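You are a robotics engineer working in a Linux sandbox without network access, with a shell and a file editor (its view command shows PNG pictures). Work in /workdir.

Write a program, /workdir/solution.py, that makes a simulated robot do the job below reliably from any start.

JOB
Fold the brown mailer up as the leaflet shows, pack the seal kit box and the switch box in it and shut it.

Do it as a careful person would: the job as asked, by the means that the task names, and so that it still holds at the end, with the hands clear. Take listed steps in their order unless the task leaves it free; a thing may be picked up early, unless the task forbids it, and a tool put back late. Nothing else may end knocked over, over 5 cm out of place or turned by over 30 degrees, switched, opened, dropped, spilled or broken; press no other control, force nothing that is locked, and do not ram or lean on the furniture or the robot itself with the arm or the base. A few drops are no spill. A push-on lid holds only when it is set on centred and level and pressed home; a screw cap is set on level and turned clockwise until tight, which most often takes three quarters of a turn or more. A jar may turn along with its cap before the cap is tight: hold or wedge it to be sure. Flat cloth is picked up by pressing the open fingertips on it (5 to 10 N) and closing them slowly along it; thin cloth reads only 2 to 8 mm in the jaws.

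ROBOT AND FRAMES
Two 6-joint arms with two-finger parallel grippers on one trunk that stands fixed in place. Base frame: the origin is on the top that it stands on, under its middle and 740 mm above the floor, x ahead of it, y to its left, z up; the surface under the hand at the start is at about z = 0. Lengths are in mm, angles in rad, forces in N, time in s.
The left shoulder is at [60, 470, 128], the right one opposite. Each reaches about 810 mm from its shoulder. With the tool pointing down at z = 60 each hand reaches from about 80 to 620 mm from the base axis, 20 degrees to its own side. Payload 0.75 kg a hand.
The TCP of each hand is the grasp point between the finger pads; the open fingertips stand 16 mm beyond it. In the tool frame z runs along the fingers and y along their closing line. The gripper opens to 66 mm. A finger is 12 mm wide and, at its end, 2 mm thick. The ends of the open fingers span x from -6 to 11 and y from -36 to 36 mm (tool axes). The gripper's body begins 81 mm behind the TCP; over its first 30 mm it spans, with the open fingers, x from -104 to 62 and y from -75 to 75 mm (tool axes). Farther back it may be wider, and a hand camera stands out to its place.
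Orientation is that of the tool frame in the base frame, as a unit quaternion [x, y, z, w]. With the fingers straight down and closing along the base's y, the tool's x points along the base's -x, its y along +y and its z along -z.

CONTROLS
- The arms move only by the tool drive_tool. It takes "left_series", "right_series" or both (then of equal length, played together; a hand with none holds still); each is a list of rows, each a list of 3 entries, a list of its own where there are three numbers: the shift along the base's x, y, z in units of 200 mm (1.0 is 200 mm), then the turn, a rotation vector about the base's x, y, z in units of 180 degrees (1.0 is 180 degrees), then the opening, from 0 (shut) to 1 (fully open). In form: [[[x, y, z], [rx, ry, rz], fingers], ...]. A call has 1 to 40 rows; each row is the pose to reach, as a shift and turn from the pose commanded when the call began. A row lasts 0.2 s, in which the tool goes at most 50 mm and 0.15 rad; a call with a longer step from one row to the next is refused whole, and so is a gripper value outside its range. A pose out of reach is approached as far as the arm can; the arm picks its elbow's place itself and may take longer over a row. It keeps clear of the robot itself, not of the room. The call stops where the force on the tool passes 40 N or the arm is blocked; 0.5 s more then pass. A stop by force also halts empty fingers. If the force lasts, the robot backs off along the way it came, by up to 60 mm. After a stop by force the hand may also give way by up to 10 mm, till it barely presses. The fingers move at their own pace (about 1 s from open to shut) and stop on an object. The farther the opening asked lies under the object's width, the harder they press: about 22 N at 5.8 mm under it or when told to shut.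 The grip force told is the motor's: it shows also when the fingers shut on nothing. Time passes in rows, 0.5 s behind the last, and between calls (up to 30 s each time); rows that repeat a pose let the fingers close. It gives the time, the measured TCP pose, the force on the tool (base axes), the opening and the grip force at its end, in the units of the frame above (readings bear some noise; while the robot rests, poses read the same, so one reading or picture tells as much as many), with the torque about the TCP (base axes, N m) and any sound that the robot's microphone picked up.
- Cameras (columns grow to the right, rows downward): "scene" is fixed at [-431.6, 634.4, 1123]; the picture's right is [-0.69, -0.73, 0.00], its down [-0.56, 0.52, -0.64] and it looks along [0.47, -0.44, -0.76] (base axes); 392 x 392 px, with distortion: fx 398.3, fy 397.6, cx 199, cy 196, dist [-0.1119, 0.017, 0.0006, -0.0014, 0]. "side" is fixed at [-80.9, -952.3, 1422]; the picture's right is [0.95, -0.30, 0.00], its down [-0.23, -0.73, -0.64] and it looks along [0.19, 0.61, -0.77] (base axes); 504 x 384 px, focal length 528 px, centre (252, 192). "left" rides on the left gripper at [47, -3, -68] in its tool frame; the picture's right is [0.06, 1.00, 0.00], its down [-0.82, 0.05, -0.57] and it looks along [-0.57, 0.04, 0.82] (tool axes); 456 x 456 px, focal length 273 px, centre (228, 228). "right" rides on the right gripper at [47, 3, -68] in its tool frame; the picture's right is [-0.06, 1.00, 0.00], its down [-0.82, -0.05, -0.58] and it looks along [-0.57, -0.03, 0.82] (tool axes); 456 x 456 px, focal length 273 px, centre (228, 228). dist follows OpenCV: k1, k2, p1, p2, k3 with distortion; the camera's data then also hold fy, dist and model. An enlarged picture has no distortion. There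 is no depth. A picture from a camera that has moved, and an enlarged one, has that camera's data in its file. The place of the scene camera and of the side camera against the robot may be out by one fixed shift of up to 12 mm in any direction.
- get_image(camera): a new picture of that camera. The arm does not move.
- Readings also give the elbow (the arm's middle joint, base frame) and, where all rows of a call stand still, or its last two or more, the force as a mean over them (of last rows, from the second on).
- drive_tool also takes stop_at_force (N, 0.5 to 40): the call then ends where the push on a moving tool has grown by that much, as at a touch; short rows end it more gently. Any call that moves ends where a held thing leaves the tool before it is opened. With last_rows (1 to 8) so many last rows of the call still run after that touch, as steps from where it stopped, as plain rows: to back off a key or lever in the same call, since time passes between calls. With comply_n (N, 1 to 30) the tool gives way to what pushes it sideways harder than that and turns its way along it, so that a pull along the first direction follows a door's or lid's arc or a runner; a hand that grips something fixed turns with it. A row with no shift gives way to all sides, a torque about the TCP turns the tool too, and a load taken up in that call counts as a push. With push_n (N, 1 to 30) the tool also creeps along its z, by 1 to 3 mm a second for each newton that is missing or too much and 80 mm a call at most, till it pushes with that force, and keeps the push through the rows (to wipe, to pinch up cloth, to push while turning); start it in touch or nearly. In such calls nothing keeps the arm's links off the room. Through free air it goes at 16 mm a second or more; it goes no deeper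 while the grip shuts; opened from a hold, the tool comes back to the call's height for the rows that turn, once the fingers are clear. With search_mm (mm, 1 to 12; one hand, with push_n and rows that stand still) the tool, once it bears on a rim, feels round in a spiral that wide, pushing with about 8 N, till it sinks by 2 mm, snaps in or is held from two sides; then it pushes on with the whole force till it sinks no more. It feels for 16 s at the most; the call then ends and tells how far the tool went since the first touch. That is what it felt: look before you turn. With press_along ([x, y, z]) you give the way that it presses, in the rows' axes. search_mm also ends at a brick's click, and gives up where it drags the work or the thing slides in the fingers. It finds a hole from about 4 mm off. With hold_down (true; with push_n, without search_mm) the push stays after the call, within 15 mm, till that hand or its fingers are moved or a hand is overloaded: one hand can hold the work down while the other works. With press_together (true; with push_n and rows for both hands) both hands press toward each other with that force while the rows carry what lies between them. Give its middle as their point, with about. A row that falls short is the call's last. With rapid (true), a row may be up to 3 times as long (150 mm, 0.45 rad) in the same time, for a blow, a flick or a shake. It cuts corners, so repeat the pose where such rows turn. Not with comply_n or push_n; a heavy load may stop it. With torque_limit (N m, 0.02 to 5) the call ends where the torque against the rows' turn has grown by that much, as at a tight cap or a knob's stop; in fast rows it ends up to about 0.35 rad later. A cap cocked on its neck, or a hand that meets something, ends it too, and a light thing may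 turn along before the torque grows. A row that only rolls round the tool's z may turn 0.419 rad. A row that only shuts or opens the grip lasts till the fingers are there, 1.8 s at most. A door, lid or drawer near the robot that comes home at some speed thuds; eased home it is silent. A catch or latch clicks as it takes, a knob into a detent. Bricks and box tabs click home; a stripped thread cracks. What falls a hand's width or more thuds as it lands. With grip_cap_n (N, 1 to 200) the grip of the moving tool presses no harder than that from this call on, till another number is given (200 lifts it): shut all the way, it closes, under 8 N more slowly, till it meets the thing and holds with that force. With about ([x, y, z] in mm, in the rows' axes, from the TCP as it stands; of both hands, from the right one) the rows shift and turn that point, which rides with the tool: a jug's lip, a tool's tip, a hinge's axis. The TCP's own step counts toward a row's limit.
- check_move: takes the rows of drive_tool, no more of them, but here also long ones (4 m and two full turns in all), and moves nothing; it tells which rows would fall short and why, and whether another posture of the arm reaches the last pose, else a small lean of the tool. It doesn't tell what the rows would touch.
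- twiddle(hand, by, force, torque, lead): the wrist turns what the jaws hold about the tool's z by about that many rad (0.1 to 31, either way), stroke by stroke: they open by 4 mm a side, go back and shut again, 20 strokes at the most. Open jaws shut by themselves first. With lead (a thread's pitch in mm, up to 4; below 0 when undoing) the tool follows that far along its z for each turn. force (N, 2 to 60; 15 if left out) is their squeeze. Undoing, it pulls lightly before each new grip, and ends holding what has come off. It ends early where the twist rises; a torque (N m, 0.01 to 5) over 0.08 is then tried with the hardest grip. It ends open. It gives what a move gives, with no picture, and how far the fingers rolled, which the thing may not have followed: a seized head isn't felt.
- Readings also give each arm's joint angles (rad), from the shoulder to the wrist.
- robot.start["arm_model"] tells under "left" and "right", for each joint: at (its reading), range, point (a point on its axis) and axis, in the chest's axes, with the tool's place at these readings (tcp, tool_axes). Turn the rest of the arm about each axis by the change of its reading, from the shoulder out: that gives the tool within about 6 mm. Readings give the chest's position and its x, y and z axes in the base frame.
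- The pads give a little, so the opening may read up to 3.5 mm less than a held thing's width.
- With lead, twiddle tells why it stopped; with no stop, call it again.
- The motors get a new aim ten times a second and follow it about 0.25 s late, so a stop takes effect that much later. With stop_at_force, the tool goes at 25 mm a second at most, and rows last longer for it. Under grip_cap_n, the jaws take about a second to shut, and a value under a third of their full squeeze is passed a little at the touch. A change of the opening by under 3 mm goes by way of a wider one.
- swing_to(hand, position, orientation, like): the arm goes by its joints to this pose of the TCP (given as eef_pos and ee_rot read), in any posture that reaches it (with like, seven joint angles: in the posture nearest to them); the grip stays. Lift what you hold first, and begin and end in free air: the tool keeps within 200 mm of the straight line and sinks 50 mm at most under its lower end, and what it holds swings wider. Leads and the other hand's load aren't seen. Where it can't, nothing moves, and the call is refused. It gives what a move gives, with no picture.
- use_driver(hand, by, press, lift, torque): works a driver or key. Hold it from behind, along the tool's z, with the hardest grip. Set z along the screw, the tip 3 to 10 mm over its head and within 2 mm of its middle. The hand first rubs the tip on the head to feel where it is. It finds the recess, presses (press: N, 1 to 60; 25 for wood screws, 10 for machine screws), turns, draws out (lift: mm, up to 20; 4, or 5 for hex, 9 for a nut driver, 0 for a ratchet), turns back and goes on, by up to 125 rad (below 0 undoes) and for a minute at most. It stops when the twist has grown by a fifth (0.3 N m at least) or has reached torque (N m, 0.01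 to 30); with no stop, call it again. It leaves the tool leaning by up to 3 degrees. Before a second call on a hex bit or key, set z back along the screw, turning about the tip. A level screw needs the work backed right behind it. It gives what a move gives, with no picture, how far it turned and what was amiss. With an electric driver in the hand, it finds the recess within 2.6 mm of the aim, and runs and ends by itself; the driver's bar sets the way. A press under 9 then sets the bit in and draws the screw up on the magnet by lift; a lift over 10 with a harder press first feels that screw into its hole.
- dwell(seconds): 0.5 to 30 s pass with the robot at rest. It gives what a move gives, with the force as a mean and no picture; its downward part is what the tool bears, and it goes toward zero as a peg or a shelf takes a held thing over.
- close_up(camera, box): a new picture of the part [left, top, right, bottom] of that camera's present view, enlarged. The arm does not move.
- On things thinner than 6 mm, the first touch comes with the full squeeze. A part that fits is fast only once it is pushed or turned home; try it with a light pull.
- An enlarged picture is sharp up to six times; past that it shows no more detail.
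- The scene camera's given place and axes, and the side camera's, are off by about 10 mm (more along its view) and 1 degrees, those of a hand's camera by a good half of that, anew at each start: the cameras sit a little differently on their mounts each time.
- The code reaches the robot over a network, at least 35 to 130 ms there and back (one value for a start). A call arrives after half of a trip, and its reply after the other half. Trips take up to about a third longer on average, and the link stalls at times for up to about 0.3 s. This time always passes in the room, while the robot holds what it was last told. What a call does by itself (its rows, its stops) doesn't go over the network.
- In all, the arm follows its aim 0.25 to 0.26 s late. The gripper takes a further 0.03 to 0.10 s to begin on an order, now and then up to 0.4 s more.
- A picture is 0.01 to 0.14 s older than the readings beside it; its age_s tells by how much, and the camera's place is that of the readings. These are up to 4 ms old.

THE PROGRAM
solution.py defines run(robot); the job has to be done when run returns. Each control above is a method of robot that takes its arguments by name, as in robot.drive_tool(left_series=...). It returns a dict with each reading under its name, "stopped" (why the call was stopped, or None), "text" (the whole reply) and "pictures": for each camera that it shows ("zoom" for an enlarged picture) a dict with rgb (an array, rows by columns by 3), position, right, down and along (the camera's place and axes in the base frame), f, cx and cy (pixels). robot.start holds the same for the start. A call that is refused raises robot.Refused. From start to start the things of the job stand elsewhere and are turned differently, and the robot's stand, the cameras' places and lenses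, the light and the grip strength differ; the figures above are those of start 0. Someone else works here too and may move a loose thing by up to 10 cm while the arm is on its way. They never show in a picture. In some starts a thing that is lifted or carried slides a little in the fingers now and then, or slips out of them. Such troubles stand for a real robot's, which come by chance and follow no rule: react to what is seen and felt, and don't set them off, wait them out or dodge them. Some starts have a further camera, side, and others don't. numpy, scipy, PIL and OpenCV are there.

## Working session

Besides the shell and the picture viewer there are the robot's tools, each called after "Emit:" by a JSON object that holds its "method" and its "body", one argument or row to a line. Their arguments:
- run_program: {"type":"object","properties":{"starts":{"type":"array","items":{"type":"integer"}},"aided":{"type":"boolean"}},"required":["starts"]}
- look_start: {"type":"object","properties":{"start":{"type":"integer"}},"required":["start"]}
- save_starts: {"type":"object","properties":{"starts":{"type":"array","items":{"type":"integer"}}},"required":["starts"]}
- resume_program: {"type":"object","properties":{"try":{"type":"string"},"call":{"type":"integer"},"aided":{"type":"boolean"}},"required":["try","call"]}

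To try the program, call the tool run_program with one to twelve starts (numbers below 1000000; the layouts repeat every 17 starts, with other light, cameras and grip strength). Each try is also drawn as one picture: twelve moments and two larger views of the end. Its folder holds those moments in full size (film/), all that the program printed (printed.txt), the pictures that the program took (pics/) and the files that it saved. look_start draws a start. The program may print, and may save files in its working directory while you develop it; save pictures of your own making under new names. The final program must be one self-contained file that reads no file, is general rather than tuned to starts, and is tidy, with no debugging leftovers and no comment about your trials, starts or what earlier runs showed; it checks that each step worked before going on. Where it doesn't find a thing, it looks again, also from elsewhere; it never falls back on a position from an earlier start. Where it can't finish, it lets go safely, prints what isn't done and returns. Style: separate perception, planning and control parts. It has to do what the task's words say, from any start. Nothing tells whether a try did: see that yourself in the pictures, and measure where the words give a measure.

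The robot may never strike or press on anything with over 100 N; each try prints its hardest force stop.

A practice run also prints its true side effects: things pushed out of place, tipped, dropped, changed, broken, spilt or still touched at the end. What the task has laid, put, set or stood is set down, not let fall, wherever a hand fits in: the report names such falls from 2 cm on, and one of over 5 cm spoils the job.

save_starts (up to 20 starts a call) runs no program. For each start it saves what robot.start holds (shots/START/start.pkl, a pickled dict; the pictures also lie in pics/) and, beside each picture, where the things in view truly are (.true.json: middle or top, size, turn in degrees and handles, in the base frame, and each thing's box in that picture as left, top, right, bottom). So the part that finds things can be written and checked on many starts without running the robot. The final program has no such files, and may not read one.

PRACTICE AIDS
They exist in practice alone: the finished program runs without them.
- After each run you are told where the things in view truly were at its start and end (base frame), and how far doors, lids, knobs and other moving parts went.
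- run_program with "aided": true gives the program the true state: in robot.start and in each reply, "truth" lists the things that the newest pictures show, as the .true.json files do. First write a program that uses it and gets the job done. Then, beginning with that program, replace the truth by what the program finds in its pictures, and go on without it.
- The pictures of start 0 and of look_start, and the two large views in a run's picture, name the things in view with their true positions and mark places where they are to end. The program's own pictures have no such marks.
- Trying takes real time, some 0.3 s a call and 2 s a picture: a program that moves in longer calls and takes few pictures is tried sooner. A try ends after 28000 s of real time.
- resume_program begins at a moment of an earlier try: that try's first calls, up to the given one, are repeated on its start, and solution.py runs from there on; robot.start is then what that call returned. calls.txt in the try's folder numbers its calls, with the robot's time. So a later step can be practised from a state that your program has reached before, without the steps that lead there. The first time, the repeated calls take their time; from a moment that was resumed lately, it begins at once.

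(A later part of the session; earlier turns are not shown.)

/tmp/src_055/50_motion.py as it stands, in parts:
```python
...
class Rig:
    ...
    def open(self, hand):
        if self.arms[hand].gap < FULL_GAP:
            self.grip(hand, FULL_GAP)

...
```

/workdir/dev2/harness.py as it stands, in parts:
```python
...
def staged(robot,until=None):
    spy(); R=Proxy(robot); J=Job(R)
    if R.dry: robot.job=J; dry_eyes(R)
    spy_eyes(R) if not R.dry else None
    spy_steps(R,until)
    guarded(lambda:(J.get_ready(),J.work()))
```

```bash
cd /workdir && cat src/60_vision.py
```

```text
# =============================================================== perception

SLOTS = [rectangle(19.5 * e, 45.5 * e, 89 * s, 94.5 * s) for e in (1, -1) for s in (1, -1)]
BOX_SIZES = {'seal kit box': (100.0, 50.0, 20.0), 'switch box': (85.0, 45.0, 21.0)}
Box = namedtuple('Box', 'name x y yaw floor')
Matches = namedtuple('Matches', 'samples faces pixels normals weights score rims found')


def outline_samples(spacing):
    """Points along all panels' outlines: the panel's number, the place, and the way out of the panel."""
    rows = []
    for number, panel in enumerate(PANELS.values()):
        for outline, sense in [(panel.outline, 1)] + [(slot, -1) for slot in SLOTS if panel.parent is None]:
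            corners = np.array(outline, np.float32)
            sense *= np.sign(cv2.contourArea(corners, oriented=True))
            for a, b in zip(corners, np.roll(corners, -1, 0)):
                count, out = int(np.linalg.norm(b - a) / spacing), sense * unit((b[1] - a[1], a[0] - b[0], 0))
                rows += [(number, *(a + (b - a) * (k + 0.5) / count), CARD / 2, *out) for k in range(count)]
    rows = np.array(rows)
    return rows[:, 0].astype(int), rows[:, 1:4], rows[:, 4:]


def panel_masks():
    masks = np.array([distances == 0 for distances in PANEL_DISTANCES.values()])
    for (u0, v0), _, (u1, v1), _ in np.round(SLOTS).astype(int) + 400:
        masks[0, min(u0, u1):max(u0, u1), min(v0, v1):max(v0, v1)] = False
    return masks


EDGE_PANEL, EDGE_POINT, EDGE_OUT = outline_samples(4.5)
PANEL_MASKS = panel_masks()
FACE_SAMPLES = np.argwhere(PANEL_MASKS[:, ::14, 1::14]) * (1, 14, 14) - (0, 400, 399)


def panel_frames(mailer):
    R, t = zip(*map(mailer.frame, PANELS))
    return np.array(R), np.array(t)


def placed_points(frames, panels, points):
    return np.einsum('nij,nj->ni', frames[0][panels], points) + frames[1][panels]


def face_points(mailer):
    """Points spread over all panels."""
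    flat = np.column_stack([FACE_SAMPLES[:, 1:], np.full(len(FACE_SAMPLES), CARD / 2)])
    return placed_points(panel_frames(mailer), FACE_SAMPLES[:, 0], flat)


def first_hits(frames, origin, through):
    """The first panel on each ray through a point, and how far along it is hit (1 is at the point)."""
    R, t = frames
    start = np.einsum('pj,pjk->pk', origin - t, R)[:, None]
    heading = (through - origin) @ R
    along = (CARD / 2 - start[..., 2]) / (heading[..., 2] + 1e-9)
    u, v = (np.clip(start[..., k] + along * heading[..., k] + 400.5, 0, 799).astype(int) for k in (0, 1))
    along[~PANEL_MASKS[np.arange(len(R))[:, None], u, v] | (along < 0)] = np.inf
    return along.argmin(0), along.min(0)


def box_corners(box):
    length, width, height = BOX_SIZES[box.name]
    corners = cuboid((-length / 2, length / 2), (-width / 2, width / 2), (0, height))
    return corners @ yawed(box.yaw).T + (box.x, box.y, box.floor)


def sampled(picture, pixels, smooth=True):
    where = (pixels if pixels.ndim == 3 else pixels[:, None]).astype(np.float32) - 0.5
    values = cv2.remap(picture, where, None, cv2.INTER_LINEAR if smooth else cv2.INTER_NEAREST)
    return values.reshape(pixels.shape[:-1])


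UNSEEN, TABLE, BROWN, ORANGE, BLUE, PALE, GLARE = range(7)
BOX_COLOURS = {'seal kit box': ORANGE, 'switch box': BLUE}


class View:
    """A picture, sorted by colour, with the pinhole camera that took it.

    The robot counts as UNSEEN. GLARE is overexposed, and may be card as well as something white.
    """

    def __init__(self, picture, position, axes):
        self.position, self.axes = position, axes
        self.f, self.centre = picture['f'], np.array([picture['cx'], picture['cy']])
        r, g, b = cv2.split(cv2.GaussianBlur(picture['rgb'].astype(np.float32), (0, 0), 0.8))
        self.warmth, self.light = r - b, np.log(r + g + b + 15)
        red, yellow = (r - g) / (r + g + b + 15), (g - b) / (r + g + b + 15)
        self.tints = {ORANGE: red, BLUE: -red - yellow}
        self.kinds = np.full(r.shape, PALE, np.uint8)
        self.kinds[(yellow - red > 0.08) & (yellow > 0.012) & (red < -0.025) & (2 * g - r - b > 20)] = TABLE
        self.kinds[(r > 244) & (g > 240)] = GLARE
        self.kinds[(red > -0.003) & (r - b > 14) & ((yellow > 0.04) & (red + yellow > 0.06) | (r > 244) & (g - b > 16))] = BROWN
        ruddy = (yellow < 0.72 * red) | (red > np.where(r > 240, 0.08, 0.135))
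        self.kinds[(red > 0.06) & (yellow > 0.25 * red) & ruddy] = ORANGE
        self.kinds[(red + yellow < -0.17) & ((b > 70) | (yellow < -0.1))] = BLUE
        dark = ((self.kinds == PALE) & (r + g + b < 390)).astype(np.uint8)
        dark = cv2.dilate(cv2.morphologyEx(dark, cv2.MORPH_OPEN, np.ones((7, 7))), np.ones((5, 5)))
        self.kinds[dark > 0] = UNSEEN

    def project(self, points):
        local = (points - self.position) @ self.axes
        return np.clip(self.centre + self.f * local[..., :2] / np.maximum(local[..., 2:], 1e-3), -9e3, 9e3)

    def kinds_at(self, points):
        """What the picture shows at each of the points."""
        return sampled(self.kinds, self.project(points), smooth=False)

    def match(self, mailer, reach):
        """Pair the visible edges of a mailer with the nearest edges in the picture, up to `reach` pixels off.

        A rim is an edge with no card behind it; the others show as a change of shade.
        """
        frames = panel_frames(mailer)
        axes, points = frames[0][EDGE_PANEL], placed_points(frames, EDGE_PANEL, EDGE_POINT)
        out, up, sight = np.einsum('nij,nj->ni', axes, EDGE_OUT), axes[:, :, 2], points - self.position
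        distance = np.linalg.norm(sight, axis=1)
        across = np.cross(sight, np.cross(up, out))
        across *= (np.sign((across * out).sum(1)) / np.linalg.norm(across, axis=1))[:, None]
        beside = points + across * (CARD / 2 + 2.5 * distance / self.f)[:, None]
        behind, depth = first_hits(frames, self.position, beside)
        gap, rim = (depth - 1) * distance, np.isinf(depth)
        level = (np.abs((frames[0][behind, :, 2] * up).sum(1)) > 0.85) & (np.abs(gap) < 25)
        seen = ((first_hits(frames, self.position, points)[1] - 1) * distance > -4) & ~level & (gap > -15)
        faces = -np.sign((sight * up).sum(1)) * np.where((sight * out).sum(1) < 0, CARD / 6, CARD / 2)
        pixels = self.project(points + up * faces[:, None])
        seen &= sampled(self.kinds, pixels, smooth=False) != UNSEEN
        samples = np.flatnonzero(seen)
        if not len(samples):
            return Matches(samples, samples, np.zeros((0, 2)), np.zeros((0, 2)), samples, 0.0, samples, samples)
        pixels, rim = pixels[seen], rim[seen]
        along = (self.project(points + np.cross(up, out)) - self.project(points))[seen]
        normals = along[:, ::-1] * (1, -1) / (np.linalg.norm(along, axis=1) + 1e-9)[:, None]
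        normals *= np.sign(((self.project(beside) - self.project(points))[seen] * normals).sum(1))[:, None]
        offsets, strength = self.steps(pixels, normals, rim, reach)
        found = strength > 0.25
        astray = np.isin(sampled(self.kinds, pixels - normals * (reach + 1), smooth=False), (TABLE, PALE))
        gain = strength * np.exp(-(offsets / reach) ** 2)
        score = (np.where(rim, gain - 0.4, 0.6 * gain - 0.15) - 0.6 * (astray & ~found)).sum()
        return Matches(samples[found], faces[seen][found], (pixels + normals * offsets[:, None])[found], normals[found],
                       (strength * np.where(rim, 1.0, 0.3))[found], score, samples[rim], samples[rim & found])

    def steps(self, pixels, normals, rim, reach):
        """The offset and strength (0 to 1) of the likeliest edge on a short line across each pixel."""
        offsets = np.arange(-reach - 3, reach + 4)
        lines = pixels[:, None] + normals[:, None] * offsets[:, None]
        kinds = sampled(self.kinds, lines + normals[:, None] / 2, smooth=False)
        warmth, light = sampled(self.warmth, lines), sampled(self.light, lines)
        fall = np.where(rim[:, None], (warmth[:, 1:-3] - warmth[:, 3:-1]) / 26,
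                        np.abs(light[:, 1:-3] - light[:, 3:-1]) / 0.22)
        before, here, after = fall[:, :-2], fall[:, 1:-1], fall[:, 2:]
        inside, outside = kinds[:, :-6], kinds[:, 5:-1]
        fits = (((inside == BROWN) | (inside == GLARE)) & (outside != UNSEEN)
                & (((outside != BROWN) == rim[:, None]) | (outside == GLARE)))
        peaks = np.where(fits & (here >= before) & (here >= after), here, 0.0)
        offsets = offsets[3:-3] + 0.5 * (before - after) / np.minimum(before - 2 * here + after, -1e-6)
        best = (np.minimum(peaks, 1.5) * np.exp(-np.minimum(offsets / reach, 9) ** 2)).argmax(1)
        rows = np.arange(len(best))
        return np.clip(offsets[rows, best], -reach, reach), np.minimum(peaks[rows, best], 1.0)

    def misses(self, frames, matches):
        """How far (pixels) each matched edge lies from its partner in the picture."""
        points = EDGE_POINT[matches.samples] + np.outer(matches.faces, UP)
        pixels = self.project(placed_points(frames, EDGE_PANEL[matches.samples], points))
        return ((pixels - matches.pixels) * matches.normals).sum(1)

    def align(self, mailer, slack):
        """Move the camera till the flat blank fits; how well that is known, or None if it does not fit."""
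        seen, real = face_points(locate(mailer, [self], 70, 9)), face_points(mailer)
        shown = self.kinds_at(seen) != UNSEEN
        if np.count_nonzero(shown) < 40:
            return None
        rays = [(points[shown] - self.position) / np.linalg.norm(points[shown] - self.position, axis=1)[:, None]
                for points in (real, seen)]
        self.axes = axes = Rotation.align_vectors(*rays)[0].as_matrix() @ self.axes
        frames, position = panel_frames(mailer), self.position
        spread, x = np.repeat([0.08, slack], 3), np.zeros(6)

        def misses(x):
            self.axes, self.position = rotation(x[:3]) @ axes, position + x[3:]
            return self.misses(frames, matches)

        for reach in (16, 12, 8, 6, 4, 3, 2):
            matches = self.match(mailer, reach)
            x, information = settle(misses, matches.weights, x, np.zeros(6), spread, reach / 3)
            close = np.count_nonzero(np.abs(misses(x)) < 1)
        return information if close > max(60, 0.5 * len(matches.rims)) else None


def settle(misses, weights, x, mean, spread, scale, rounds=2):
    """Robust least squares for x, whose entries may stray from their mean by about their spread.

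    Misses well over `scale` hardly count. Gives x and its information matrix.
    """
    for _ in range(rounds):
        r = misses(x)
        J = np.column_stack([(misses(x + step) - r) * 1e3 for step in np.diag(spread / 1e3)])
        w = weights / (1 + (r / scale) ** 2) ** 2 / scale ** 2
        information = J.T @ (J * w[:, None]) + np.eye(len(x))
        x = x - spread * np.linalg.solve(information, J.T @ (w * r) + (x - mean) / spread)
    return x, information / np.outer(spread, spread)


def sheet(x, y, z):
    return np.stack(np.broadcast_arrays(x[:, None], y[None, :], z), axis=-1)


def locate(mailer, views, shift, turn, cell=5.0):
    """The place, within a shift and turn, where the mailer covers most card and least else."""
    points, n = face_points(mailer.placed(0, 0, 0)), int(shift / cell)
    margin = int(np.hypot(points[:, 0], points[:, 1]).max() / cell) + 2
    offsets, levels = np.arange(-n - margin, n + margin + 1) * cell, np.round(points[:, 2] / 8).astype(int)
    votes = np.array([0, -1, 1, 0, 0, -1, 0.1], np.float32)
    layers = {k: sum(votes[view.kinds_at(sheet(mailer.x + offsets, mailer.y + offsets, 8.0 * k + 1))] for view in views)
              for k in set(levels)}
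    best = (-np.inf,)
    for yaw in mailer.yaw + np.arange(-turn, turn + 1, 3.0):
        cells = np.round(points @ yawed(yaw).T / cell).astype(int) + margin
        score = sum(layers[k][i:i + 2 * n + 1, j:j + 2 * n + 1] for k, (i, j, _) in zip(levels, cells))
        i, j = np.unravel_index(score.argmax(), score.shape)
        best = max(best, (score[i, j], mailer.x + (i - n) * cell, mailer.y + (j - n) * cell, wrapped(yaw)))
    return mailer.placed(*best[1:])


def refined(mailer, views, reaches):
    """The nearest state of the mailer whose edges lie on those in the pictures."""
    def state(x):
        return Mailer(*x[:3], dict(zip(CREASES, x[3:])))

    def misses(x):
        frames = panel_frames(state(x))
        sunk = np.minimum(placed_points(frames, EDGE_PANEL[::4], EDGE_POINT[::4])[:, 2] - CARD / 2, 0)
        return np.concatenate([view.misses(frames, m) for view, m in zip(views, matches)] + [0.3 * sunk])

    mean = x = np.array([mailer.x, mailer.y, mailer.yaw] + [mailer[name] for name in CREASES])
    spread = np.array([10.0, 10.0, 5.0] + [0.7 if name.endswith('top') else 2.0 for name in CREASES])
    for reach in reaches:
        matches = [view.match(state(x), reach) for view in views]
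        weights = np.concatenate([m.weights for m in matches] + [np.full(len(EDGE_PANEL[::4]), 30.0)])
        x, _ = settle(misses, weights, x, mean, spread, reach / 2.5)
    return state(x)


def likeness(mailer, views, reach):
    return sum(view.match(mailer, reach).score for view in views)


def scanned(mailer, views, crease):
    """The mailer with one crease at the angle that fits the pictures best."""
    step = 3.0 if crease in ('back', 'lid') else 6.0
    states = [mailer] + [mailer.bent({crease: angle}) for angle in np.arange(0, 92 if crease.endswith('outer') else 136, step)]
    return max(states, key=lambda state: likeness(state, views, 6) + 3 * (state is mailer))


def share_found(mailer, views):
    """The share of the mailer's rims that the pictures show where they should be."""
    matches = [view.match(mailer, 3) for view in views]
    return sum(len(m.found) for m in matches) / max(sum(len(m.rims) for m in matches), 60)


def fitted(guesses, views, doubtful):
    """The state of the mailer that the pictures show, sought from the best of some guesses.

    Creases that are nearly flat, or locked by a rolled wall, are taken to be just so unless seen otherwise.
    """
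    def improved(state, creases, turn=33):
        state = state.bent({**{name: 0 for name in CREASES if abs(state[name]) < 8}, **dict.fromkeys(locked(state), 90)})
        state = refined(locate(state, views, 120 + turn // 2, turn), views, (10, 6))
        for crease in creases:
            if crease.endswith('outer') or crease not in locked(state):
                state = scanned(state, views, crease)
        return refined(state, views, (6, 4, 3, 3))

    def fit(state):
        return likeness(state, views, 4)

    best = max((improved(guess, doubtful) for guess in guesses), key=fit)
    if share_found(best, views) < 0.68:
        best = max(best, *(improved(guess, doubtful, 180) for guess in guesses), key=fit)
    for _ in range(2):
        if share_found(best, views) < 0.68:
            best = max(best, improved(best, CREASES), key=fit)
    return best.bent(dict.fromkeys(locked(best), 90))


def is_elsewhere(mailer, views):
    other = refined(locate(mailer, views, 120, 33), views, (10, 6, 4))
    far = np.hypot(other.x - mailer.x, other.y - mailer.y) > 14 or abs(wrapped(other.yaw - mailer.yaw)) > 7
    return far and share_found(other, views) > max(0.5, share_found(mailer, views) + 0.2)


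def outline_of(view, box):
    """The box as the camera would see it, from 0 to 1."""
    picture = np.zeros(view.kinds.shape, np.uint8)
    corners = np.round((view.project(box_corners(box)) - 0.5) * 16).astype(np.int32)
    cv2.fillConvexPoly(picture, cv2.convexHull(corners), 255, cv2.LINE_AA, 4)
    return picture.astype(np.float32) / 255


def spot_box(name, views, cells, floor):
    """The cell over which the pictures show most of a box's colour, if any does."""
    kinds = np.array([view.kinds_at(cells + (floor + 18) * UP) for view in views])
    share = (kinds == BOX_COLOURS[name]).sum(0) / ((kinds != UNSEEN).sum(0) + 0.5)
    share = cv2.GaussianBlur(share.astype(np.float32), (0, 0), 20 / np.linalg.norm(cells[1, 0] - cells[0, 0]))
    x, y, _ = cells[np.unravel_index(share.argmax(), share.shape)]
    return Box(name, x, y, 0.0, floor) if share.max() > 0.06 else None


def rim_contrast(view, box):
    """How much of the box's outline has more of its colour just inside than just outside."""
    corners, total = cv2.convexHull(view.project(box_corners(box)).astype(np.float32))[:, 0], 0.0
    for a, b in zip(corners, np.roll(corners, -1, 0)):
        length = min(np.linalg.norm(b - a), 2000)
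        pixels, out = np.linspace(a, b, int(length / 2) + 2), (b - a)[::-1] * (1.2, -1.2) / (length + 1e-6)
        inside, outside = (sampled(view.tints[BOX_COLOURS[box.name]], pixels + k * out) for k in (-1, 1))
        total += (np.tanh((inside - outside) / 0.1) * (inside > 0.09)).mean() * length
    return total


def climbed(box, score, steps):
    for step in steps:
        box = max((box._replace(x=box.x + step * i, y=box.y + step * j, yaw=box.yaw + step * k)
                   for i, j, k in product((0, -1, 1), repeat=3)), key=score)
    return box


def hidden_by(mailer, view, height):
    """The pixels in which the mailer hides what lies at a height."""
    rows, columns = view.kinds.shape
    pixels = sheet(np.arange(2, columns, 4.0) - view.centre[0], np.arange(2, rows, 4.0) - view.centre[1], view.f)
    rays = pixels.reshape(-1, 3) @ view.axes.T
    through = view.position + rays * (height - view.position[2]) / np.minimum(rays[:, 2:], -1)
    hidden = first_hits(panel_frames(mailer), view.position, through)[1] < 1
    return cv2.resize(hidden.reshape(pixels.shape[:2]).T.astype(np.uint8), (columns, rows)) > 0


def fit_box(guess, view, mailer):
    """The box near the guess whose outline best covers its colour, print and glare; None if there is none.

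    Glare makes orange look brown, so brown hardly counts against an orange box.
    """
    colour = BOX_COLOURS[guess.name]
    votes = np.array([0, -1, -0.1 if colour == ORANGE else -1, -1, -1, 0.7, 0.7], np.float32)
    votes[colour] = 1
    votes = votes[view.kinds]
    votes[hidden_by(mailer, view, box_corners(guess)[:, 2].max()) & (view.kinds == BROWN)] = 0

    def cover(box):
        return float((outline_of(view, box) * votes).sum())

    def contrast(box):
        return rim_contrast(view, box)

    box = max((climbed(guess._replace(yaw=yaw), cover, (12, 12, 8, 8, 4, 4)) for yaw in range(0, 180, 30)), key=cover)
    box = climbed(box, cover, (4, 2, 2, 1))
    for _ in range(2):
        box = climbed(box, contrast, (1, 0.5))
        box = max((box._replace(x=box.x + d * cos(box.yaw), y=box.y + d * sin(box.yaw)) for d in np.arange(-14, 14.1, 0.5)),
                  key=contrast)
    inside = (outline_of(view, box) > 0.5) & (votes != 0)
    return box if inside.any() and np.mean(votes[inside] == -1) < 0.2 and np.mean(view.kinds[inside] == colour) > 0.08 else None


class Table:
    """The table top and what stands on it, carved out of pictures: space is empty where table shows through it."""
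    CELL, TALLEST = 10.0, 290.0
    CELLS = sheet(np.arange(-400, 850, CELL), np.arange(-850, 850, CELL), 0.0)

    def __init__(self, views, blank):
        empty = self.shows_table(views, self.CELLS) | self.near(face_points(blank), 25)
        self.top = np.zeros(empty.shape, np.uint8)
        solid = cv2.morphologyEx(empty.astype(np.uint8), cv2.MORPH_OPEN, np.ones((5, 5)))
        cv2.fillConvexPoly(self.top, cv2.convexHull(cv2.findNonZero(solid)), 1)
        robot = self.near([shoulder(hand) for hand in SIGN], 170) | self.near([(0, 0, 0)], 70)
        standing = cv2.morphologyEx((self.top & ~empty & ~robot).astype(np.uint8), cv2.MORPH_OPEN, np.ones((3, 3))) > 0
        self.heights = np.zeros(empty.shape)
        for z in np.arange(self.CELL, self.TALLEST + 1, self.CELL):
            self.heights[standing] = z
            if standing.any():
                standing[standing] = ~self.shows_table(views, self.CELLS[standing] + z * UP)
        self.lean_leaflet_back(blank)
        self.boxes, self.distances = {}, None
        self.update()

    def lean_leaflet_back(self, blank):
        """The leaflet, by far the largest thing, leans back from its foot; the pictures cannot show that."""
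        _, labels, stats, _ = cv2.connectedComponentsWithStats((self.heights > 0).astype(np.uint8))
        for label in 1 + np.flatnonzero(stats[1:, cv2.CC_STAT_AREA] > 500):
            cells = labels == label
            points = self.CELLS[cells] - blank.at(0, 0, 0)
            bearing = np.degrees(np.arctan2(*points.mean(0)[1::-1]))
            depths = [points @ yawed(bearing + turn)[:, 0] for turn in range(-45, 46)]
            depth = max((d - np.percentile(d, 1) for d in depths), key=lambda d: np.count_nonzero(d < 25))
            self.heights[cells] = np.minimum(self.heights[cells], 15 + 2.2 * np.maximum(depth, 0))

    @staticmethod
    def shows_table(views, points):
        return sum(view.kinds_at(points) == TABLE for view in views) > (len(views) > 12)

    def near(self, points, distance):
        return cKDTree(np.array(points)[:, :2]).query(self.CELLS[..., :2])[0] < distance

    def under(self, box, margin):
        return self.near(surface_points(box_corners(box), 8), margin)

    def note(self, box):
        """A loose box lies here now."""
        self.heights[self.under(box, 35) & (self.heights < 100)] = 0
        self.boxes[box.name] = box
        self.update()

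    def without(self, *names):
        table = copy(self)
        table.boxes = {name: box for name, box in self.boxes.items() if name not in names}
        table.update()
        return table

    def update(self):
        heights = self.heights.copy()
        for box in self.boxes.values():
            heights[self.under(box, 3)] = box_corners(box)[:, 2].max()
        levels = np.arange(0, self.TALLEST + 100, self.CELL)
        self.distances = distance_transform_edt(levels >= heights[..., None]).astype(np.float32) * self.CELL

    def index(self, points):
        return ((points - self.CELLS[0, 0]) / self.CELL).T

    def room(self, points):
        """The least distance from the points to a thing on the table."""
        distances = map_coordinates(self.distances, self.index(points), order=1, mode='nearest')
        return distances.min() - self.CELL / 2 - 0.5 * np.count_nonzero(distances < 2)

    def carries(self, points):
        """Whether the table top lies under all the points."""
        return map_coordinates(self.top, self.index(points)[:2], order=0).all()
```

```bash
cd /workdir && cat src/20_mailer.py; sed -n 315,372p src/80_job.py; cat tools/mk2.sh dev2/x3.py dev2/x4.py
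```

```text
# =============================================================== the mailer
# Its frame: u runs from the front wall toward the lid, v to the left, w up.

CARD = 3.0
WALL_U, EAR_V, LID_U, TUCK_U, WING_V = 61.5, 95.0, 129.5, 249.0, 87.0
OUTER_V, TOP_V, INNER_V, EAR_EDGE_V = 98.3, 166.3, 173.2, 152.0
Panel = namedtuple('Panel', 'parent outward crease outline')


def rectangle(u0, u1, v0, v1):
    return [(u0, v0), (u1, v0), (u1, v1), (u0, v1)]


def mirrored(outline, su, sv):
    return [(su * u, sv * v) for u, v in outline]


def symmetric(half):
    return half + mirrored(half[::-1], 1, -1)


def cut_panels():
    """The panels of the blank as they lie when it is flat; parents come first."""
    wing = [(132.5, 87), (133, 91), (138, 103), (146, 114.5), (157, 126), (170, 137), (184, 145.4),
            (222, 145.4), (242.5, 87)]
    ear = [(65, 95), (65, 149), (67, 152), (112, 152), (126, 128), (127, 95)]
    inner = [(57, INNER_V), (57, 239), (44, 239), (43, 242), (23, 242), (22, 239)]
    panels = {
        'base': Panel(None, None, 0, rectangle(-WALL_U, WALL_U, -OUTER_V, OUTER_V)),
        'back': Panel('base', (1, 0), WALL_U, rectangle(WALL_U, LID_U, -EAR_V, EAR_V)),
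        'lid': Panel('back', (1, 0), LID_U, rectangle(LID_U, TUCK_U, -WING_V, WING_V)),
        'tuck': Panel('lid', (1, 0), TUCK_U,
                      symmetric([(310, 64), (308, 72), (301, 79.5), (292, 82.3), (TUCK_U, 82.3)])),
        'front': Panel('base', (-1, 0), WALL_U, symmetric([(-WALL_U, 95), (-129, 95), (-129, 10), (-122, 7)])),
    }
    for side, s in SIGN.items():
        panels[f'{side} wing'] = Panel('lid', (0, s), WING_V, mirrored(wing, 1, s))
        for end, e in END.items():
            panels[f'{side} {end} ear'] = Panel(end, (0, s), EAR_V, mirrored(ear, e, s))
        panels[f'{side} outer'] = Panel('base', (0, s), OUTER_V, rectangle(-WALL_U, WALL_U, s * OUTER_V, s * TOP_V))
        panels[f'{side} top'] = Panel(f'{side} outer', (0, s), TOP_V, rectangle(-57.5, 57.5, s * TOP_V, s * INNER_V))
        panels[f'{side} inner'] = Panel(f'{side} top', (0, s), INNER_V,
                                        mirrored(inner, 1, s) + mirrored(inner[::-1], -1, s))
    return panels


PANELS = cut_panels()
CREASES = [name for name in PANELS if name != 'base']


class Mailer:
    """One state of the mailer: where its base lies and how far each crease is folded."""

    def __init__(self, x, y, yaw, angles=None):
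        self.x, self.y, self.yaw = float(x), float(y), float(yaw)
        self.angles = {name: float((angles or {}).get(name, 0.0)) for name in CREASES}
        self.axes = yawed(yaw)
        self._frames = {'base': (self.axes, np.array([self.x, self.y, 0.0]))}

    def __getitem__(self, crease):
        return self.angles[crease]

    def bent(self, angles):
        return Mailer(self.x, self.y, self.yaw, {**self.angles, **angles})

    def placed(self, x, y, yaw):
        return Mailer(x, y, yaw, self.angles)

    def frame(self, name):
        """Rotation and shift that take a panel from the flat blank to where it is."""
        if name not in self._frames:
            panel = PANELS[name]
            du, dv = panel.outward
            fold = rotation(np.array([dv, -du, 0.0]) * np.radians(self.angles[name]))
            hinge = np.array([du * panel.crease, dv * panel.crease, CARD / 2])
            R, t = self.frame(panel.parent)
            self._frames[name] = (R @ fold, t + R @ (hinge - fold @ hinge))
        return self._frames[name]

    def point(self, name, u, v, w=CARD / 2):
        R, t = self.frame(name)
        return t + R @ (u, v, w)

    def at(self, u, v, w):
        return self.point('base', u, v, w)

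    def local(self, points):
        """Places in the mailer's own frame."""
        return (np.asarray(points) - self.at(0, 0, 0)) @ self.axes

    def sliding_to(self, place, step=20.0):
        """The mailer at even steps on its way to a place (x, y, yaw)."""
        move = np.array([place[0] - self.x, place[1] - self.y, wrapped(place[2] - self.yaw)])
        return [self.placed(*((self.x, self.y, self.yaw) + part / (1, 1, 4))) for part in tween([(0, 0, 0), move * (1, 1, 4)], step)]

    def swivelling(self, pivot, turn, step=8.0):
        """The mailer at even steps as it turns by an angle about its point (u, v)."""
        centre = self.at(*pivot, 0)
        return [self.placed(*(centre - yawed(self.yaw + part) @ (*pivot, 0))[:2], wrapped(self.yaw + part))
                for (part,) in tween([[0], [turn]], step)]


SIDE_PARTS = ('inner', 'top', 'outer', 'back ear', 'front ear')


def is_rolled(mailer, side):
    """A side wall stays upright by itself only when its tabs hold it."""
    return mailer[f'{side} outer'] > 82 and mailer[f'{side} top'] + mailer[f'{side} inner'] > 140


def locked(mailer):
    """The creases that rolled side walls hold at right angles."""
    return [f'{side} {part}' for side in SIGN if is_rolled(mailer, side) for part in SIDE_PARTS]


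    def raise_wall(self, end):
        """Raise the front or back wall by one of its ears, and bend it on till it stands by itself."""
        rig = self.rig
        side = self.fit(plan_raising(self.planner, self.mailer, end)).hand
        ear = f'{side} {end} ear'
        for _ in range(2):
            if self.mailer[ear] < 13 and self.mailer[end] < 12:
                self.lift_ear(ear)
                self.look([ear])
        plan = self.fit(plan_raising(self.planner, self.mailer, end, [side], (32, 36, 40, 45, 50)))
        lifting, bending, standing = raising_ways(self.mailer, end, *plan.option)
        self.take_hold(plan, lifting[0], FULL_GAP)
        self.expect({end: 25, ear: 20})
        rig.follow(side, lifting)
        self.expect({end: 85, ear: 0}, WORK_PLACE)
        if np.linalg.norm(bending[0].P - lifting[-1].P) > 15:
            rig.follow(side, [shifted(lifting[-1], 15 * UP), shifted(bending[0], 15 * UP)], step=12, turn=4)
        rig.follow(side, bending)
        rig.wait(25)
        rig.follow(side, standing)
        self.let_go(side)

    def fold_ear(self, side, end):
        ear = f'{side} {end} ear'
        creases, start = (end, ear), (self.mailer[end], self.mailer[ear])
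        keys = [start] + ([(78, 35), (80, 130)] if end == 'back' else [(88, 70), (88, 143)])

        def path(hand, grasp):
            ways = fold_ways(self.mailer, grasp, creases, keys, 10)
            return [backed(ways[0], 70)] + ways

        slants = (28, 40, 44, 48, 52) if end == 'back' else (60, 68, 75)
        grasps = [ear_grasp(side, end, height, out, slant, facing) for (height, out), slant, facing
                  in product(((44, 38), (34, 43), (50, 30)), slants, (1, -1))]
        plan = self.choose(product([side], grasps), path, (ear, f'{side} wing'))
        grasp = plan.option[1]
        ways = fold_ways(self.mailer, grasp, creases, keys)
        self.hold_down(OTHER[side], 0, -200 * SIGN[side])
        self.take_hold(plan, ways[0], 30)
        self.expect({ear: 78})
        self.rig.follow(side, ways)
        self.rig.wait(18)
        self.rig.follow(side, fold_ways(self.mailer, grasp, creases, [keys[-1], (min(start[0], 89), 82)]))
        self.let_go(side)
        self.lift_off(OTHER[side])

    def hold_down(self, hand, u, v, newtons=18):
        """Closed fingertips press the mailer onto the table."""
        def path(hand, turn):
            R = aim(UP, (cos(turn), sin(turn), 0))
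            return [way(self.mailer.at(u, v, w), R, 0, self.mailer) for w in (130, 15, 6, 2)]

        plan = self.choose([(hand, 90 * SIGN[hand] + self.mailer.yaw if abs(v) > 100 else -90 * SIGN[hand])], path)
        ways = path(*plan.option)
        self.rig.grip(hand, 0)
        self.approach(plan, ways[0])
        self.rig.follow(hand, ways)
#!/bin/bash
cd /workdir; cat src/*.py dev2/harness.py "$@" > solution.py
def run(robot):
    staged(robot)
def run(robot):
    if robot.start['time']>5: go_on(robot,'052_start48',172,'raising the front')
    else: staged(robot)
```

```bash
cd /workdir && cat dev2/harness.py | head -120; ls runs/056_start105/pics | grep png | tr '\n' ' ' | tail -c 1500; echo; head -c 600 runs/056_start105/pics/644_left.json; ls runs/056_start105/pics | grep -v png | tail -5
```

```text
# ---- practice harness
import pickle,os,time,sys
np.set_printoptions(precision=1,suppress=True,linewidth=200)
TRUTH_NAME={'back':'back wall','front':'front wall','lid':'lid','tuck':'tuck flap'}
for _n in SIGN: TRUTH_NAME.update({_n+' wing':_n+' lid wing',_n+' back ear':_n+' back ear',_n+' front ear':_n+' front ear',_n+' outer':_n+' outer wall',_n+' top':_n+' wall top',_n+' inner':_n+' inner wall'})
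SHORT={n:''.join(w[0] for w in n.split()) if ' ' in n else n[:2] for n in CREASES}
def log(*a):
    with open('log.txt','a') as f: f.write(' '.join(map(str,a))+'\n')
def things(r):
    t=r.get('truth') or []
    if isinstance(t,dict): t=t['things']
    return {x['name'].replace('brown mailer ',''):x for x in t}
def brief(m,ref=None): return 'M(%.0f,%.0f,%.0f) '%(m.x,m.y,m.yaw)+' '.join('%s=%.0f'%(SHORT[n],m[n]) for n in CREASES if (abs(m[n])>2 if ref is None else abs(m[n]-ref[n])>1.5))
class Proxy:
    """counts calls, keeps the newest truth"""
    def __init__(s,robot): s.robot=robot; s.n=0; s.start=robot.start; s.Refused=robot.Refused; s.T={}; s.note(robot.start); s.dry=bool(robot.start.get('dry')); s.shown=None
    def note(s,r):
        T=things(r); s.T.update(T); s.fresh=set(T)
    def __getattr__(s,k):
        f=getattr(s.robot,k)
        def call(**kw):
            s.n+=1
            r=f(**kw); s.note(r); return r
        return call
    def truth(s):
        T=s.T; t=T['brown mailer']; A={n:T[k]['now'] for n,k in TRUTH_NAME.items() if k in T}; yaw=t['yaw']+90
        m=Mailer(*t['centre'][:2],yaw,A); a=[];b=[]
        for n,(u,v) in CENTRE.items():
            k=TRUTH_NAME.get(n,'brown mailer')
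            if k in s.fresh and t['tilt']<1.5: a.append(Mailer(0,0,0,A).point(n,u,v)[:2]); b.append(T[k]['centre'][:2])
        if len(a)>5:
            a=np.array(a); b=np.array(b,float); a0=a-a.mean(0); b0=b-b.mean(0); th=np.arctan2((a0[:,0]*b0[:,1]-a0[:,1]*b0[:,0]).sum(),(a0*b0).sum())
            c=b.mean(0)-rot_z(th)[:2,:2]@a.mean(0)
            if abs(wrapped(np.degrees(th)-yaw))<1: m=m.placed(*c,np.degrees(th))
        return m
CENTRE={'base':(0,0),'back':(95.5,0),'lid':(189.6,0),'tuck':(279.7,0),'front':(-95,0)}
for _n,_s in SIGN.items(): CENTRE.update({_n+' outer':(0,132.4*_s),_n+' top':(0,169.9*_s),_n+' inner':(0,206.5*_s),_n+' wing':(189.6,112.5*_s),_n+' back ear':(94.2,122.6*_s),_n+' front ear':(-94.2,122.6*_s)})
def spy():
    call=Rig.call
    def logged(s,control,hands=(),loose=False,**kw):
        why=''
        try: call(s,control,hands,loose,**kw)
        except Refusal as e: s.robot.n-=1; why=' MISHAP %s %s %s'%(e,np.round(s.joints(hands[0]),2).tolist() if hands else '',np.round(kw.get('like',0),2).tolist()); raise
        except Mishap as e: why=' MISHAP %s'%e; raise
        finally:
            r=s.reading; R=s.robot; txt=''
            for h in hands:
                a=s.arms[h]; P,Q=a.pose(s.joints(h)); P0,Q0=a.pose(a.q)
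                txt+=' %s e%.0f/%.0f F%s g%.1f/%.0f'%(h[0],np.linalg.norm(P-P0),np.degrees(np.linalg.norm(rotvec(Q.T@Q0))),str(np.round(r[h+'_wrist_force']).astype(int)).replace('  ',' '),r[h+'_finger_gap'],r[h+'_grip_force'])
            if 'brown mailer' in R.T and not R.dry:
                m=R.truth(); t=R.T['brown mailer']; txt+=' '+brief(m,R.shown)+(' tilt%d z%d'%(t['tilt'],t['centre'][2]) if t['tilt']>1.5 or t['centre'][2]>3 else ''); R.shown=m
            ex=[l for l in r['text'].split('\n') if l and not l.startswith(('left_','right_','chest','time','stops so')) and 'joints allow' not in l]
            log('%d %.0fs %s%s%s%s'%(R.n,r['time'],control[:2],txt,why,' NOTE %s'%str(ex)[:200] if ex else ''))
    Rig.call=logged
    choose=Planner.choose
    def chosen(s,options,path_of,touched=(),beside_other=False):
        t=time.process_time(); p=choose(s,options,path_of,touched,beside_other)
        if sys._getframe(2).f_code.co_name=='starting_place': return p
        W=s.margins(p.hand,path_of(*p.option),p.flipped,touched,s.other_arm(p.hand) if beside_other else None)
        log('  plan',str([o if not isinstance(o,list) else [np.round(b[1:4]).tolist() for b in o] for o in p.option]).replace('np.float64','')[:130],'flip' if p.flipped else '','%.0f'%p.margin,{k:int(v) for k,v in sorted(W.items(),key=lambda t:t[1]) if v<15},'%.1fs'%(time.process_time()-t)); return p
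    Planner.choose=chosen
def which():
    return int(os.environ['DRY']) if 'DRY' in os.environ else int(os.getcwd().split('start')[-1])
def diff(m,t,tol=3.5): return 'd(%.1f,%.1f,%.1f) '%(m.x-t.x,m.y-t.y,wrapped(m.yaw-t.yaw))+' '.join('%s=%.0f/%.0f'%(SHORT[n],m[n],t[n]) for n in CREASES if abs(m[n]-t[n])>tol)
print=log
_vinit=View.__init__
def _keep(s,picture,position,axes):
    _vinit(s,picture,position,axes); s.picture=picture
View.__init__=_keep
def pack_views(views): return [dict(png=cv2.imencode('.png',v.picture['rgb'])[1],f=v.f,c=v.centre,position=v.position,axes=v.axes) for v in views]
def state(m): return (m.x,m.y,m.yaw,m.angles)
def snap(s,m,half=170,at=(0,0,50)):
    if not s.rig.robot.dry:
        for c in s.fixed: s.fixed_view(c,m.at(*at)+cuboid((-half*.6,half*.6),(-half*.6,half*.6),(-40,40)))
Eyes.snap=snap
def spy_eyes(R):
    global fitted
    fit=fitted
    def fitted(guesses,views,doubtful):
        t=time.process_time(); m=fit(guesses,views,doubtful); T=R.truth() if R.T else m
        log('  look',brief(m),'|',diff(m,T),'share %.2f %.1fs'%(share_found(m,views),time.process_time()-t))
        pickle.dump(dict(views=pack_views(views),guesses=[state(g) for g in guesses],doubtful=list(doubtful),truth=state(T),fit=state(m)),open('look_%03d.pkl'%R.n,'wb')); return m
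    cal=Eyes.calibrate
    def calibrate(s,attempt):
        t=time.process_time(); m,views=cal(s,attempt); T=R.truth() if R.T else m
        log('  calibrated',brief(m),'|',diff(m,T),list(s.fixed),'%.0fs'%(time.process_time()-t),[np.degrees(a.errors[:6]).round(1) for a in s.rig.arms.values()])
        pickle.dump(dict(views=pack_views(views),blank=state(m),truth=state(T),T=R.T,errors={h:a.errors for h,a in s.rig.arms.items()}),open('calib.pkl','wb')); return m,views
    Eyes.calibrate=calibrate
    global fit_box
    fb=fit_box
    def fit_box(guess,view,mailer):
        b=fb(guess,view,mailer); t=R.T.get(guess.name)
        log('  box',guess.name,b and '(%.0f,%.0f,%.0f)'%b[1:4],t and b and 'd(%.1f,%.1f,%.1f)'%(b.x-t['centre'][0],b.y-t['centre'][1],wrapped(b.yaw-t['yaw'],180)) or t and t['centre'])
        pickle.dump(dict(views=pack_views([view]),guess=tuple(guess),truth=t),open('box_%03d.pkl'%R.n,'wb')); return b
    global is_elsewhere
    ie=is_elsewhere
    def is_elsewhere(m,views):
        r=ie(m,views)
        if r: log('  ELSEWHERE',brief(m)); pickle.dump(dict(views=pack_views(views),guess=state(m)),open('else_%03d.pkl'%R.n,'wb'))
        return r
class Enough(Exception): pass
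def spy_steps(R,until=None):
    att=Job.attempt
    def attempt(s,step):
        if until and until in step.name: raise Enough
        log('#### %s at call %d'%(step.name,R.n)); keep(s,R); att(s,step)
    Job.attempt=attempt
def dry_eyes(R):
    Eyes.has_moved=lambda s,m:False; Eyes.hand_view=lambda s,h:None; Eyes.fixed_view=lambda s,n,p=None:None
    global fitted,share_found,fit_box,spot_box
    fitted=lambda g,v,d:g[0]; share_found=lambda m,v:1; fit_box=lambda g,v,m:g
    def spot_box(name,views,cells,floor):
        t=R.T[name]; return TB[0].boxes.get(name) or Box(name,*t['centre'][:2],t['yaw'],0.)
    TB=[]
    def calibrate(s,attempt):
        m=R.truth(); s.survey(0); t=Table.__new__(Table); t.top=(t.CELLS[...,0]>-45).astype(np.uint8); t.heights=np.zeros(t.top.shape); t.boxes={}; L=R.T.get('mailer leaflet')
        if L:
            d=(t.CELLS-L['centre'])@yawed(L['yaw']); t.heights=np.where((abs(d[...,0])<210)&(abs(d[...,1])<97),np.minimum(265,(d[...,1]+100)*2.6),0)
        t.update(); s.planner.table=t; TB.append(t)
181_right.png 184_right.png 187_left.png 190_right.png 191_zoom.png 192_zoom.png 194_zoom.png 195_zoom.png 223_left.png 226_right.png 227_zoom.png 228_zoom.png 231_zoom.png 232_zoom.png 249_left.png 252_right.png 253_zoom.png 254_zoom.png 256_zoom.png 257_zoom.png 285_left.png 288_right.png 289_zoom.png 290_zoom.png 296_zoom.png 297_zoom.png 311_left.png 317_right.png 318_zoom.png 319_zoom.png 323_zoom.png 324_zoom.png 329_zoom.png 330_zoom.png 344_left.png 348_right.png 349_zoom.png 350_zoom.png 354_zoom.png 355_zoom.png 360_zoom.png 361_zoom.png 375_left.png 379_right.png 380_zoom.png 381_zoom.png 384_zoom.png 385_zoom.png 390_zoom.png 391_zoom.png 405_left.png 409_right.png 410_zoom.png 411_zoom.png 414_zoom.png 415_zoom.png 419_zoom.png 421_zoom.png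 435_left.png 439_right.png 440_zoom.png 441_zoom.png 446_zoom.png 447_zoom.png 464_left.png 468_right.png 469_zoom.png 470_zoom.png 475_zoom.png 476_zoom.png 493_left.png 497_right.png 498_zoom.png 499_zoom.png 504_zoom.png 505_zoom.png 509_zoom.png 510_zoom.png 543_left.png 551_right.png 552_zoom.png 553_zoom.png 558_zoom.png 559_zoom.png 562_zoom.png 563_zoom.png 594_left.png 602_right.png 603_zoom.png 604_zoom.png 608_zoom.png 609_zoom.png 611_zoom.png 612_zoom.png 644_left.png 649_right.png 650_zoom.png 651_zoom.png 656_zoom.png 657_zoom.png 659_zoom.png 660_zoom.png 692_left.png 697_right.png 698_zoom.png 699_zoom.png 703_zoom.png 704_zoom.png 706_zoom.png 707_zoom.png 739_left.png 744_right.png 745_zoom.png 746_zoom.png 
{"position": [245.2, 241.9, 390.7], "right": [0.9817, 0.19, -0.0129], "down": [0.1466, -0.7105, 0.6883], "along": [0.1216, -0.6776, -0.7252], "f": 272.8, "cx": 228.0, "cy": 228.0, "age_s": 0.043}707_zoom.json
739_left.json
744_right.json
745_zoom.json
746_zoom.json
```

```bash
cd /workdir && python3 -c "
from PIL import Image
import glob
def sheet(run, names, out):
    ims=[Image.open(f'runs/{run}/pics/{n}.png').convert('RGB') for n in names]
    ims=[i.resize((456,int(456*i.height/i.width))) for i in ims]
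    W=456*4; H=max(i.height for i in ims)
    rows=(len(ims)+3)//4
    s=Image.new('RGB',(W,H*rows))
    for k,i in enumerate(ims): s.paste(i,((k%4)*456,(k//4)*H))
    s.save(out)
sheet('056_start105',['543_left','551_right','552_zoom','553_zoom','594_left','602_right','603_zoom','604_zoom'],'view/a.png')
"
```

```text
(no output)
```

View /workdir/view/a.png

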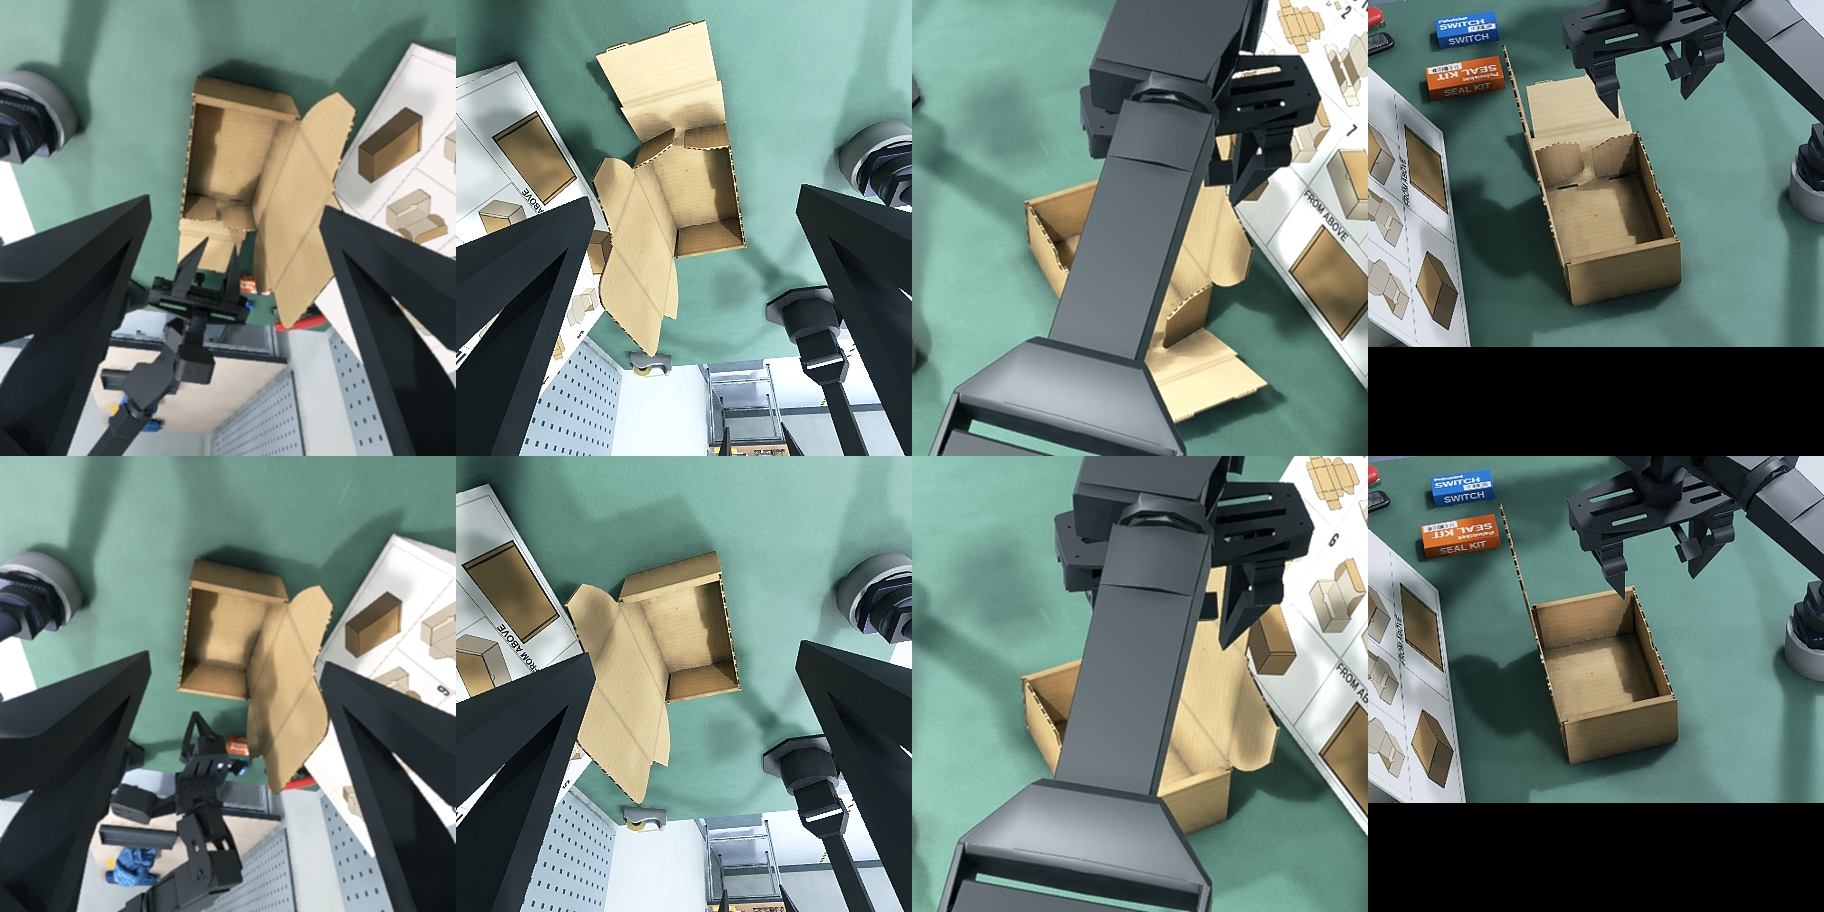

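```bash
cd /workdir && sed -n 120,200p dev2/harness.py; cat tools/looks.py; cat tools/st.py
```

```text
        t.update(); s.planner.table=t; TB.append(t)
        for h in SIGN:
            for q in s.calibration_postures(h,m,14): s.rig.travel_to(h,q,None)
            s.rig.rise(h,.1)
        return m,[]
    Eyes.calibrate=calibrate
def keep(J,R):
    if R.dry: return
    t=J.planner.table
    pickle.dump(dict(arms={h:dict(vars(a)) for h,a in J.rig.arms.items()},eyes={k:v for k,v in vars(J.eyes).items() if k in('whole','fixed','mounts')},mailer=state(J.mailer),table=(t.top,t.heights,{k:tuple(b) for k,b in t.boxes.items()}),reading={k:v for k,v in J.rig.reading.items() if k!='pictures'},T=R.T),open('state_%03d.pkl'%R.n,'wb'))
def resumed(robot,run,call):
    '''the job as it stood at that call of that try'''
    spy(); d=pickle.load(open('/workdir/runs/%s/state_%03d.pkl'%(run,call),'rb')); R=Proxy(robot); R.n=call; R.T={**d['T'],**R.T}
    R.start=d['reading']; J=Job.__new__(Job); J.rig=Rig(R); J.planner=J.rig.planner; J.guesses=[]; J.cramped=False; J.mailer=Mailer(*d['mailer'])
    for h,a in J.rig.arms.items():
        vars(a).update(d['arms'][h])
        if isinstance(a.commanded,tuple): a.commanded=solve_joints(h,*a.commanded,a.q[4]<0)
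    J.eyes=Eyes.__new__(Eyes); vars(J.eyes).update(d['eyes'],rig=J.rig,planner=J.planner)
    t=J.planner.table=Table.__new__(Table); t.top,t.heights,b=d['table']; t.boxes={k:Box(*v) for k,v in b.items()}; t.update()
    spy_eyes(R); return J,R
def guarded(f):
    try: f(); log('DONE')
    except Enough: log('ENOUGH')
    except (Mishap,Unfinished) as e: log('FAILED',e)
    except Exception:
        import traceback; log('CRASH',traceback.format_exc())
def go_on(robot,run,call,until=None):
    J,R=resumed(robot,run,call); spy_steps(R,until); guarded(J.work); return J,R
def staged(robot,until=None):
    spy(); R=Proxy(robot); J=Job(R)
    if R.dry: robot.job=J; dry_eyes(R)
    spy_eyes(R) if not R.dry else None
    spy_steps(R,until)
    guarded(lambda:(J.get_ready(),J.work()))
# refit saved looks with the current src: python tools/looks.py 'runs/050_start4[346]'
import sys,glob,pickle
exec(open('/workdir/tools/st.py').read())
from multiprocessing import Pool
def err(m,t):
    e={SHORT[n]:(round(m[n]),round(t[n])) for n in CREASES if abs(m[n]-t[n])>(13 if n[-3:] in('top','ner','ear') else 6)}
    if np.hypot(m.x-t.x,m.y-t.y)>9 or abs(wrapped(m.yaw-t.yaw))>2: e['pos']=(round(m.x-t.x),round(m.y-t.y),round(m.yaw-t.yaw))
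    return e
def one(f):
    d=pickle.load(open(f,'rb')); V=views_of(d); t=Mailer(*d['truth']); old=Mailer(*d['fit'])
    m=fitted([Mailer(*g) for g in d['guesses']],V,d['doubtful'])
    return f,err(old,t),err(m,t),share_found(old,V),share_found(m,V)
fs=sorted(sum([glob.glob('/workdir/'+p+'/look_*.pkl') for p in sys.argv[1:]],[]))
with Pool(2) as P: R=P.map(one,fs,1)
for f,a,b,s0,s1 in R:
    if a or b or s1<.7: print(f[14:],'old',a,'new',b,'%.2f'%s1)
print(len(R),'looks; shares',np.percentile([r[4] for r in R],[0,5,50]).round(2).tolist())
# offline: J=load('049_start26',456) gives the job at that state with a kinematic fake robot; ALL[0]=n prints the n best options of each plan
import sys,os,glob
src=''.join(open(f).read() for f in sorted(glob.glob('/workdir/src/*.py')))+open('/workdir/dev2/harness.py').read()
exec(src); os.makedirs('/tmp/st',exist_ok=True); os.chdir('/tmp/st')
import builtins; log=print=builtins.print
_d=open('/workdir/tools/dry2.py').read(); exec(_d[_d.index('class Fake'):_d.index('R_=Fake()')])
sys.path.insert(0,'/workdir/tools'); from mont import mont as _mont
ALL=[0]; _choose=Planner.choose
def _all(s,options,path_of,touched=(),beside_other=False):
    options=list(options); rows=[]
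    if ALL[0]:
        for o in options:
            for f in (False,True):
                W=s.margins(o[0],path_of(*o),f,touched,s.other_arm(o[0]) if beside_other else None); rows.append((s.soft_least(W),o,f,W))
        for m,o,f,W in sorted(rows,key=lambda r:-r[0])[:ALL[0]]: print('    %.0f'%m,str(o).replace('np.float64','')[:110],'flip' if f else '',{k:int(v) for k,v in sorted(W.items(),key=lambda t:t[1]) if v<12})
    return _choose(s,options,path_of,touched,beside_other)
Planner.choose=_all
def load(run,call):
    global spy,spy_eyes
    spy=lambda:None; spy_eyes=lambda R:None
    d=pickle.load(open('/workdir/runs/%s/state_%03d.pkl'%(run,call),'rb'))
    F=Fake.__new__(Fake); F.start=dict(d['reading'],dry=True,truth=[]); F.q={h:np.array(F.start[h+'_joint angles'])[[0,1,3,4,5,6]] for h in SIGN}; F.gap={h:66. for h in SIGN}; F.t=0; F.frames={}
    J,R=resumed(F,run,call); F.job=J; J.fake=F; J.T=d['T']
    Eyes.has_moved=lambda s,m:False; Eyes.hand_view=lambda s,h:None
    return J
def views_of(d):
    return [View(dict(rgb=cv2.imdecode(v['png'],1),f=v['f'],cx=v['c'][0],cy=v['c'][1]),v['position'],v['axes']) for v in d['views']]
def tried(f,*a):
    try: f(*a)
    except Mishap as e: print('MISHAP',e)
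```

```bash
cd /workdir && cat > dev2/x5.py <<'E'
def run(robot):
    staged(robot,'packing')
E
tools/mk2.sh dev2/x5.py
```

```text
(no output)
```

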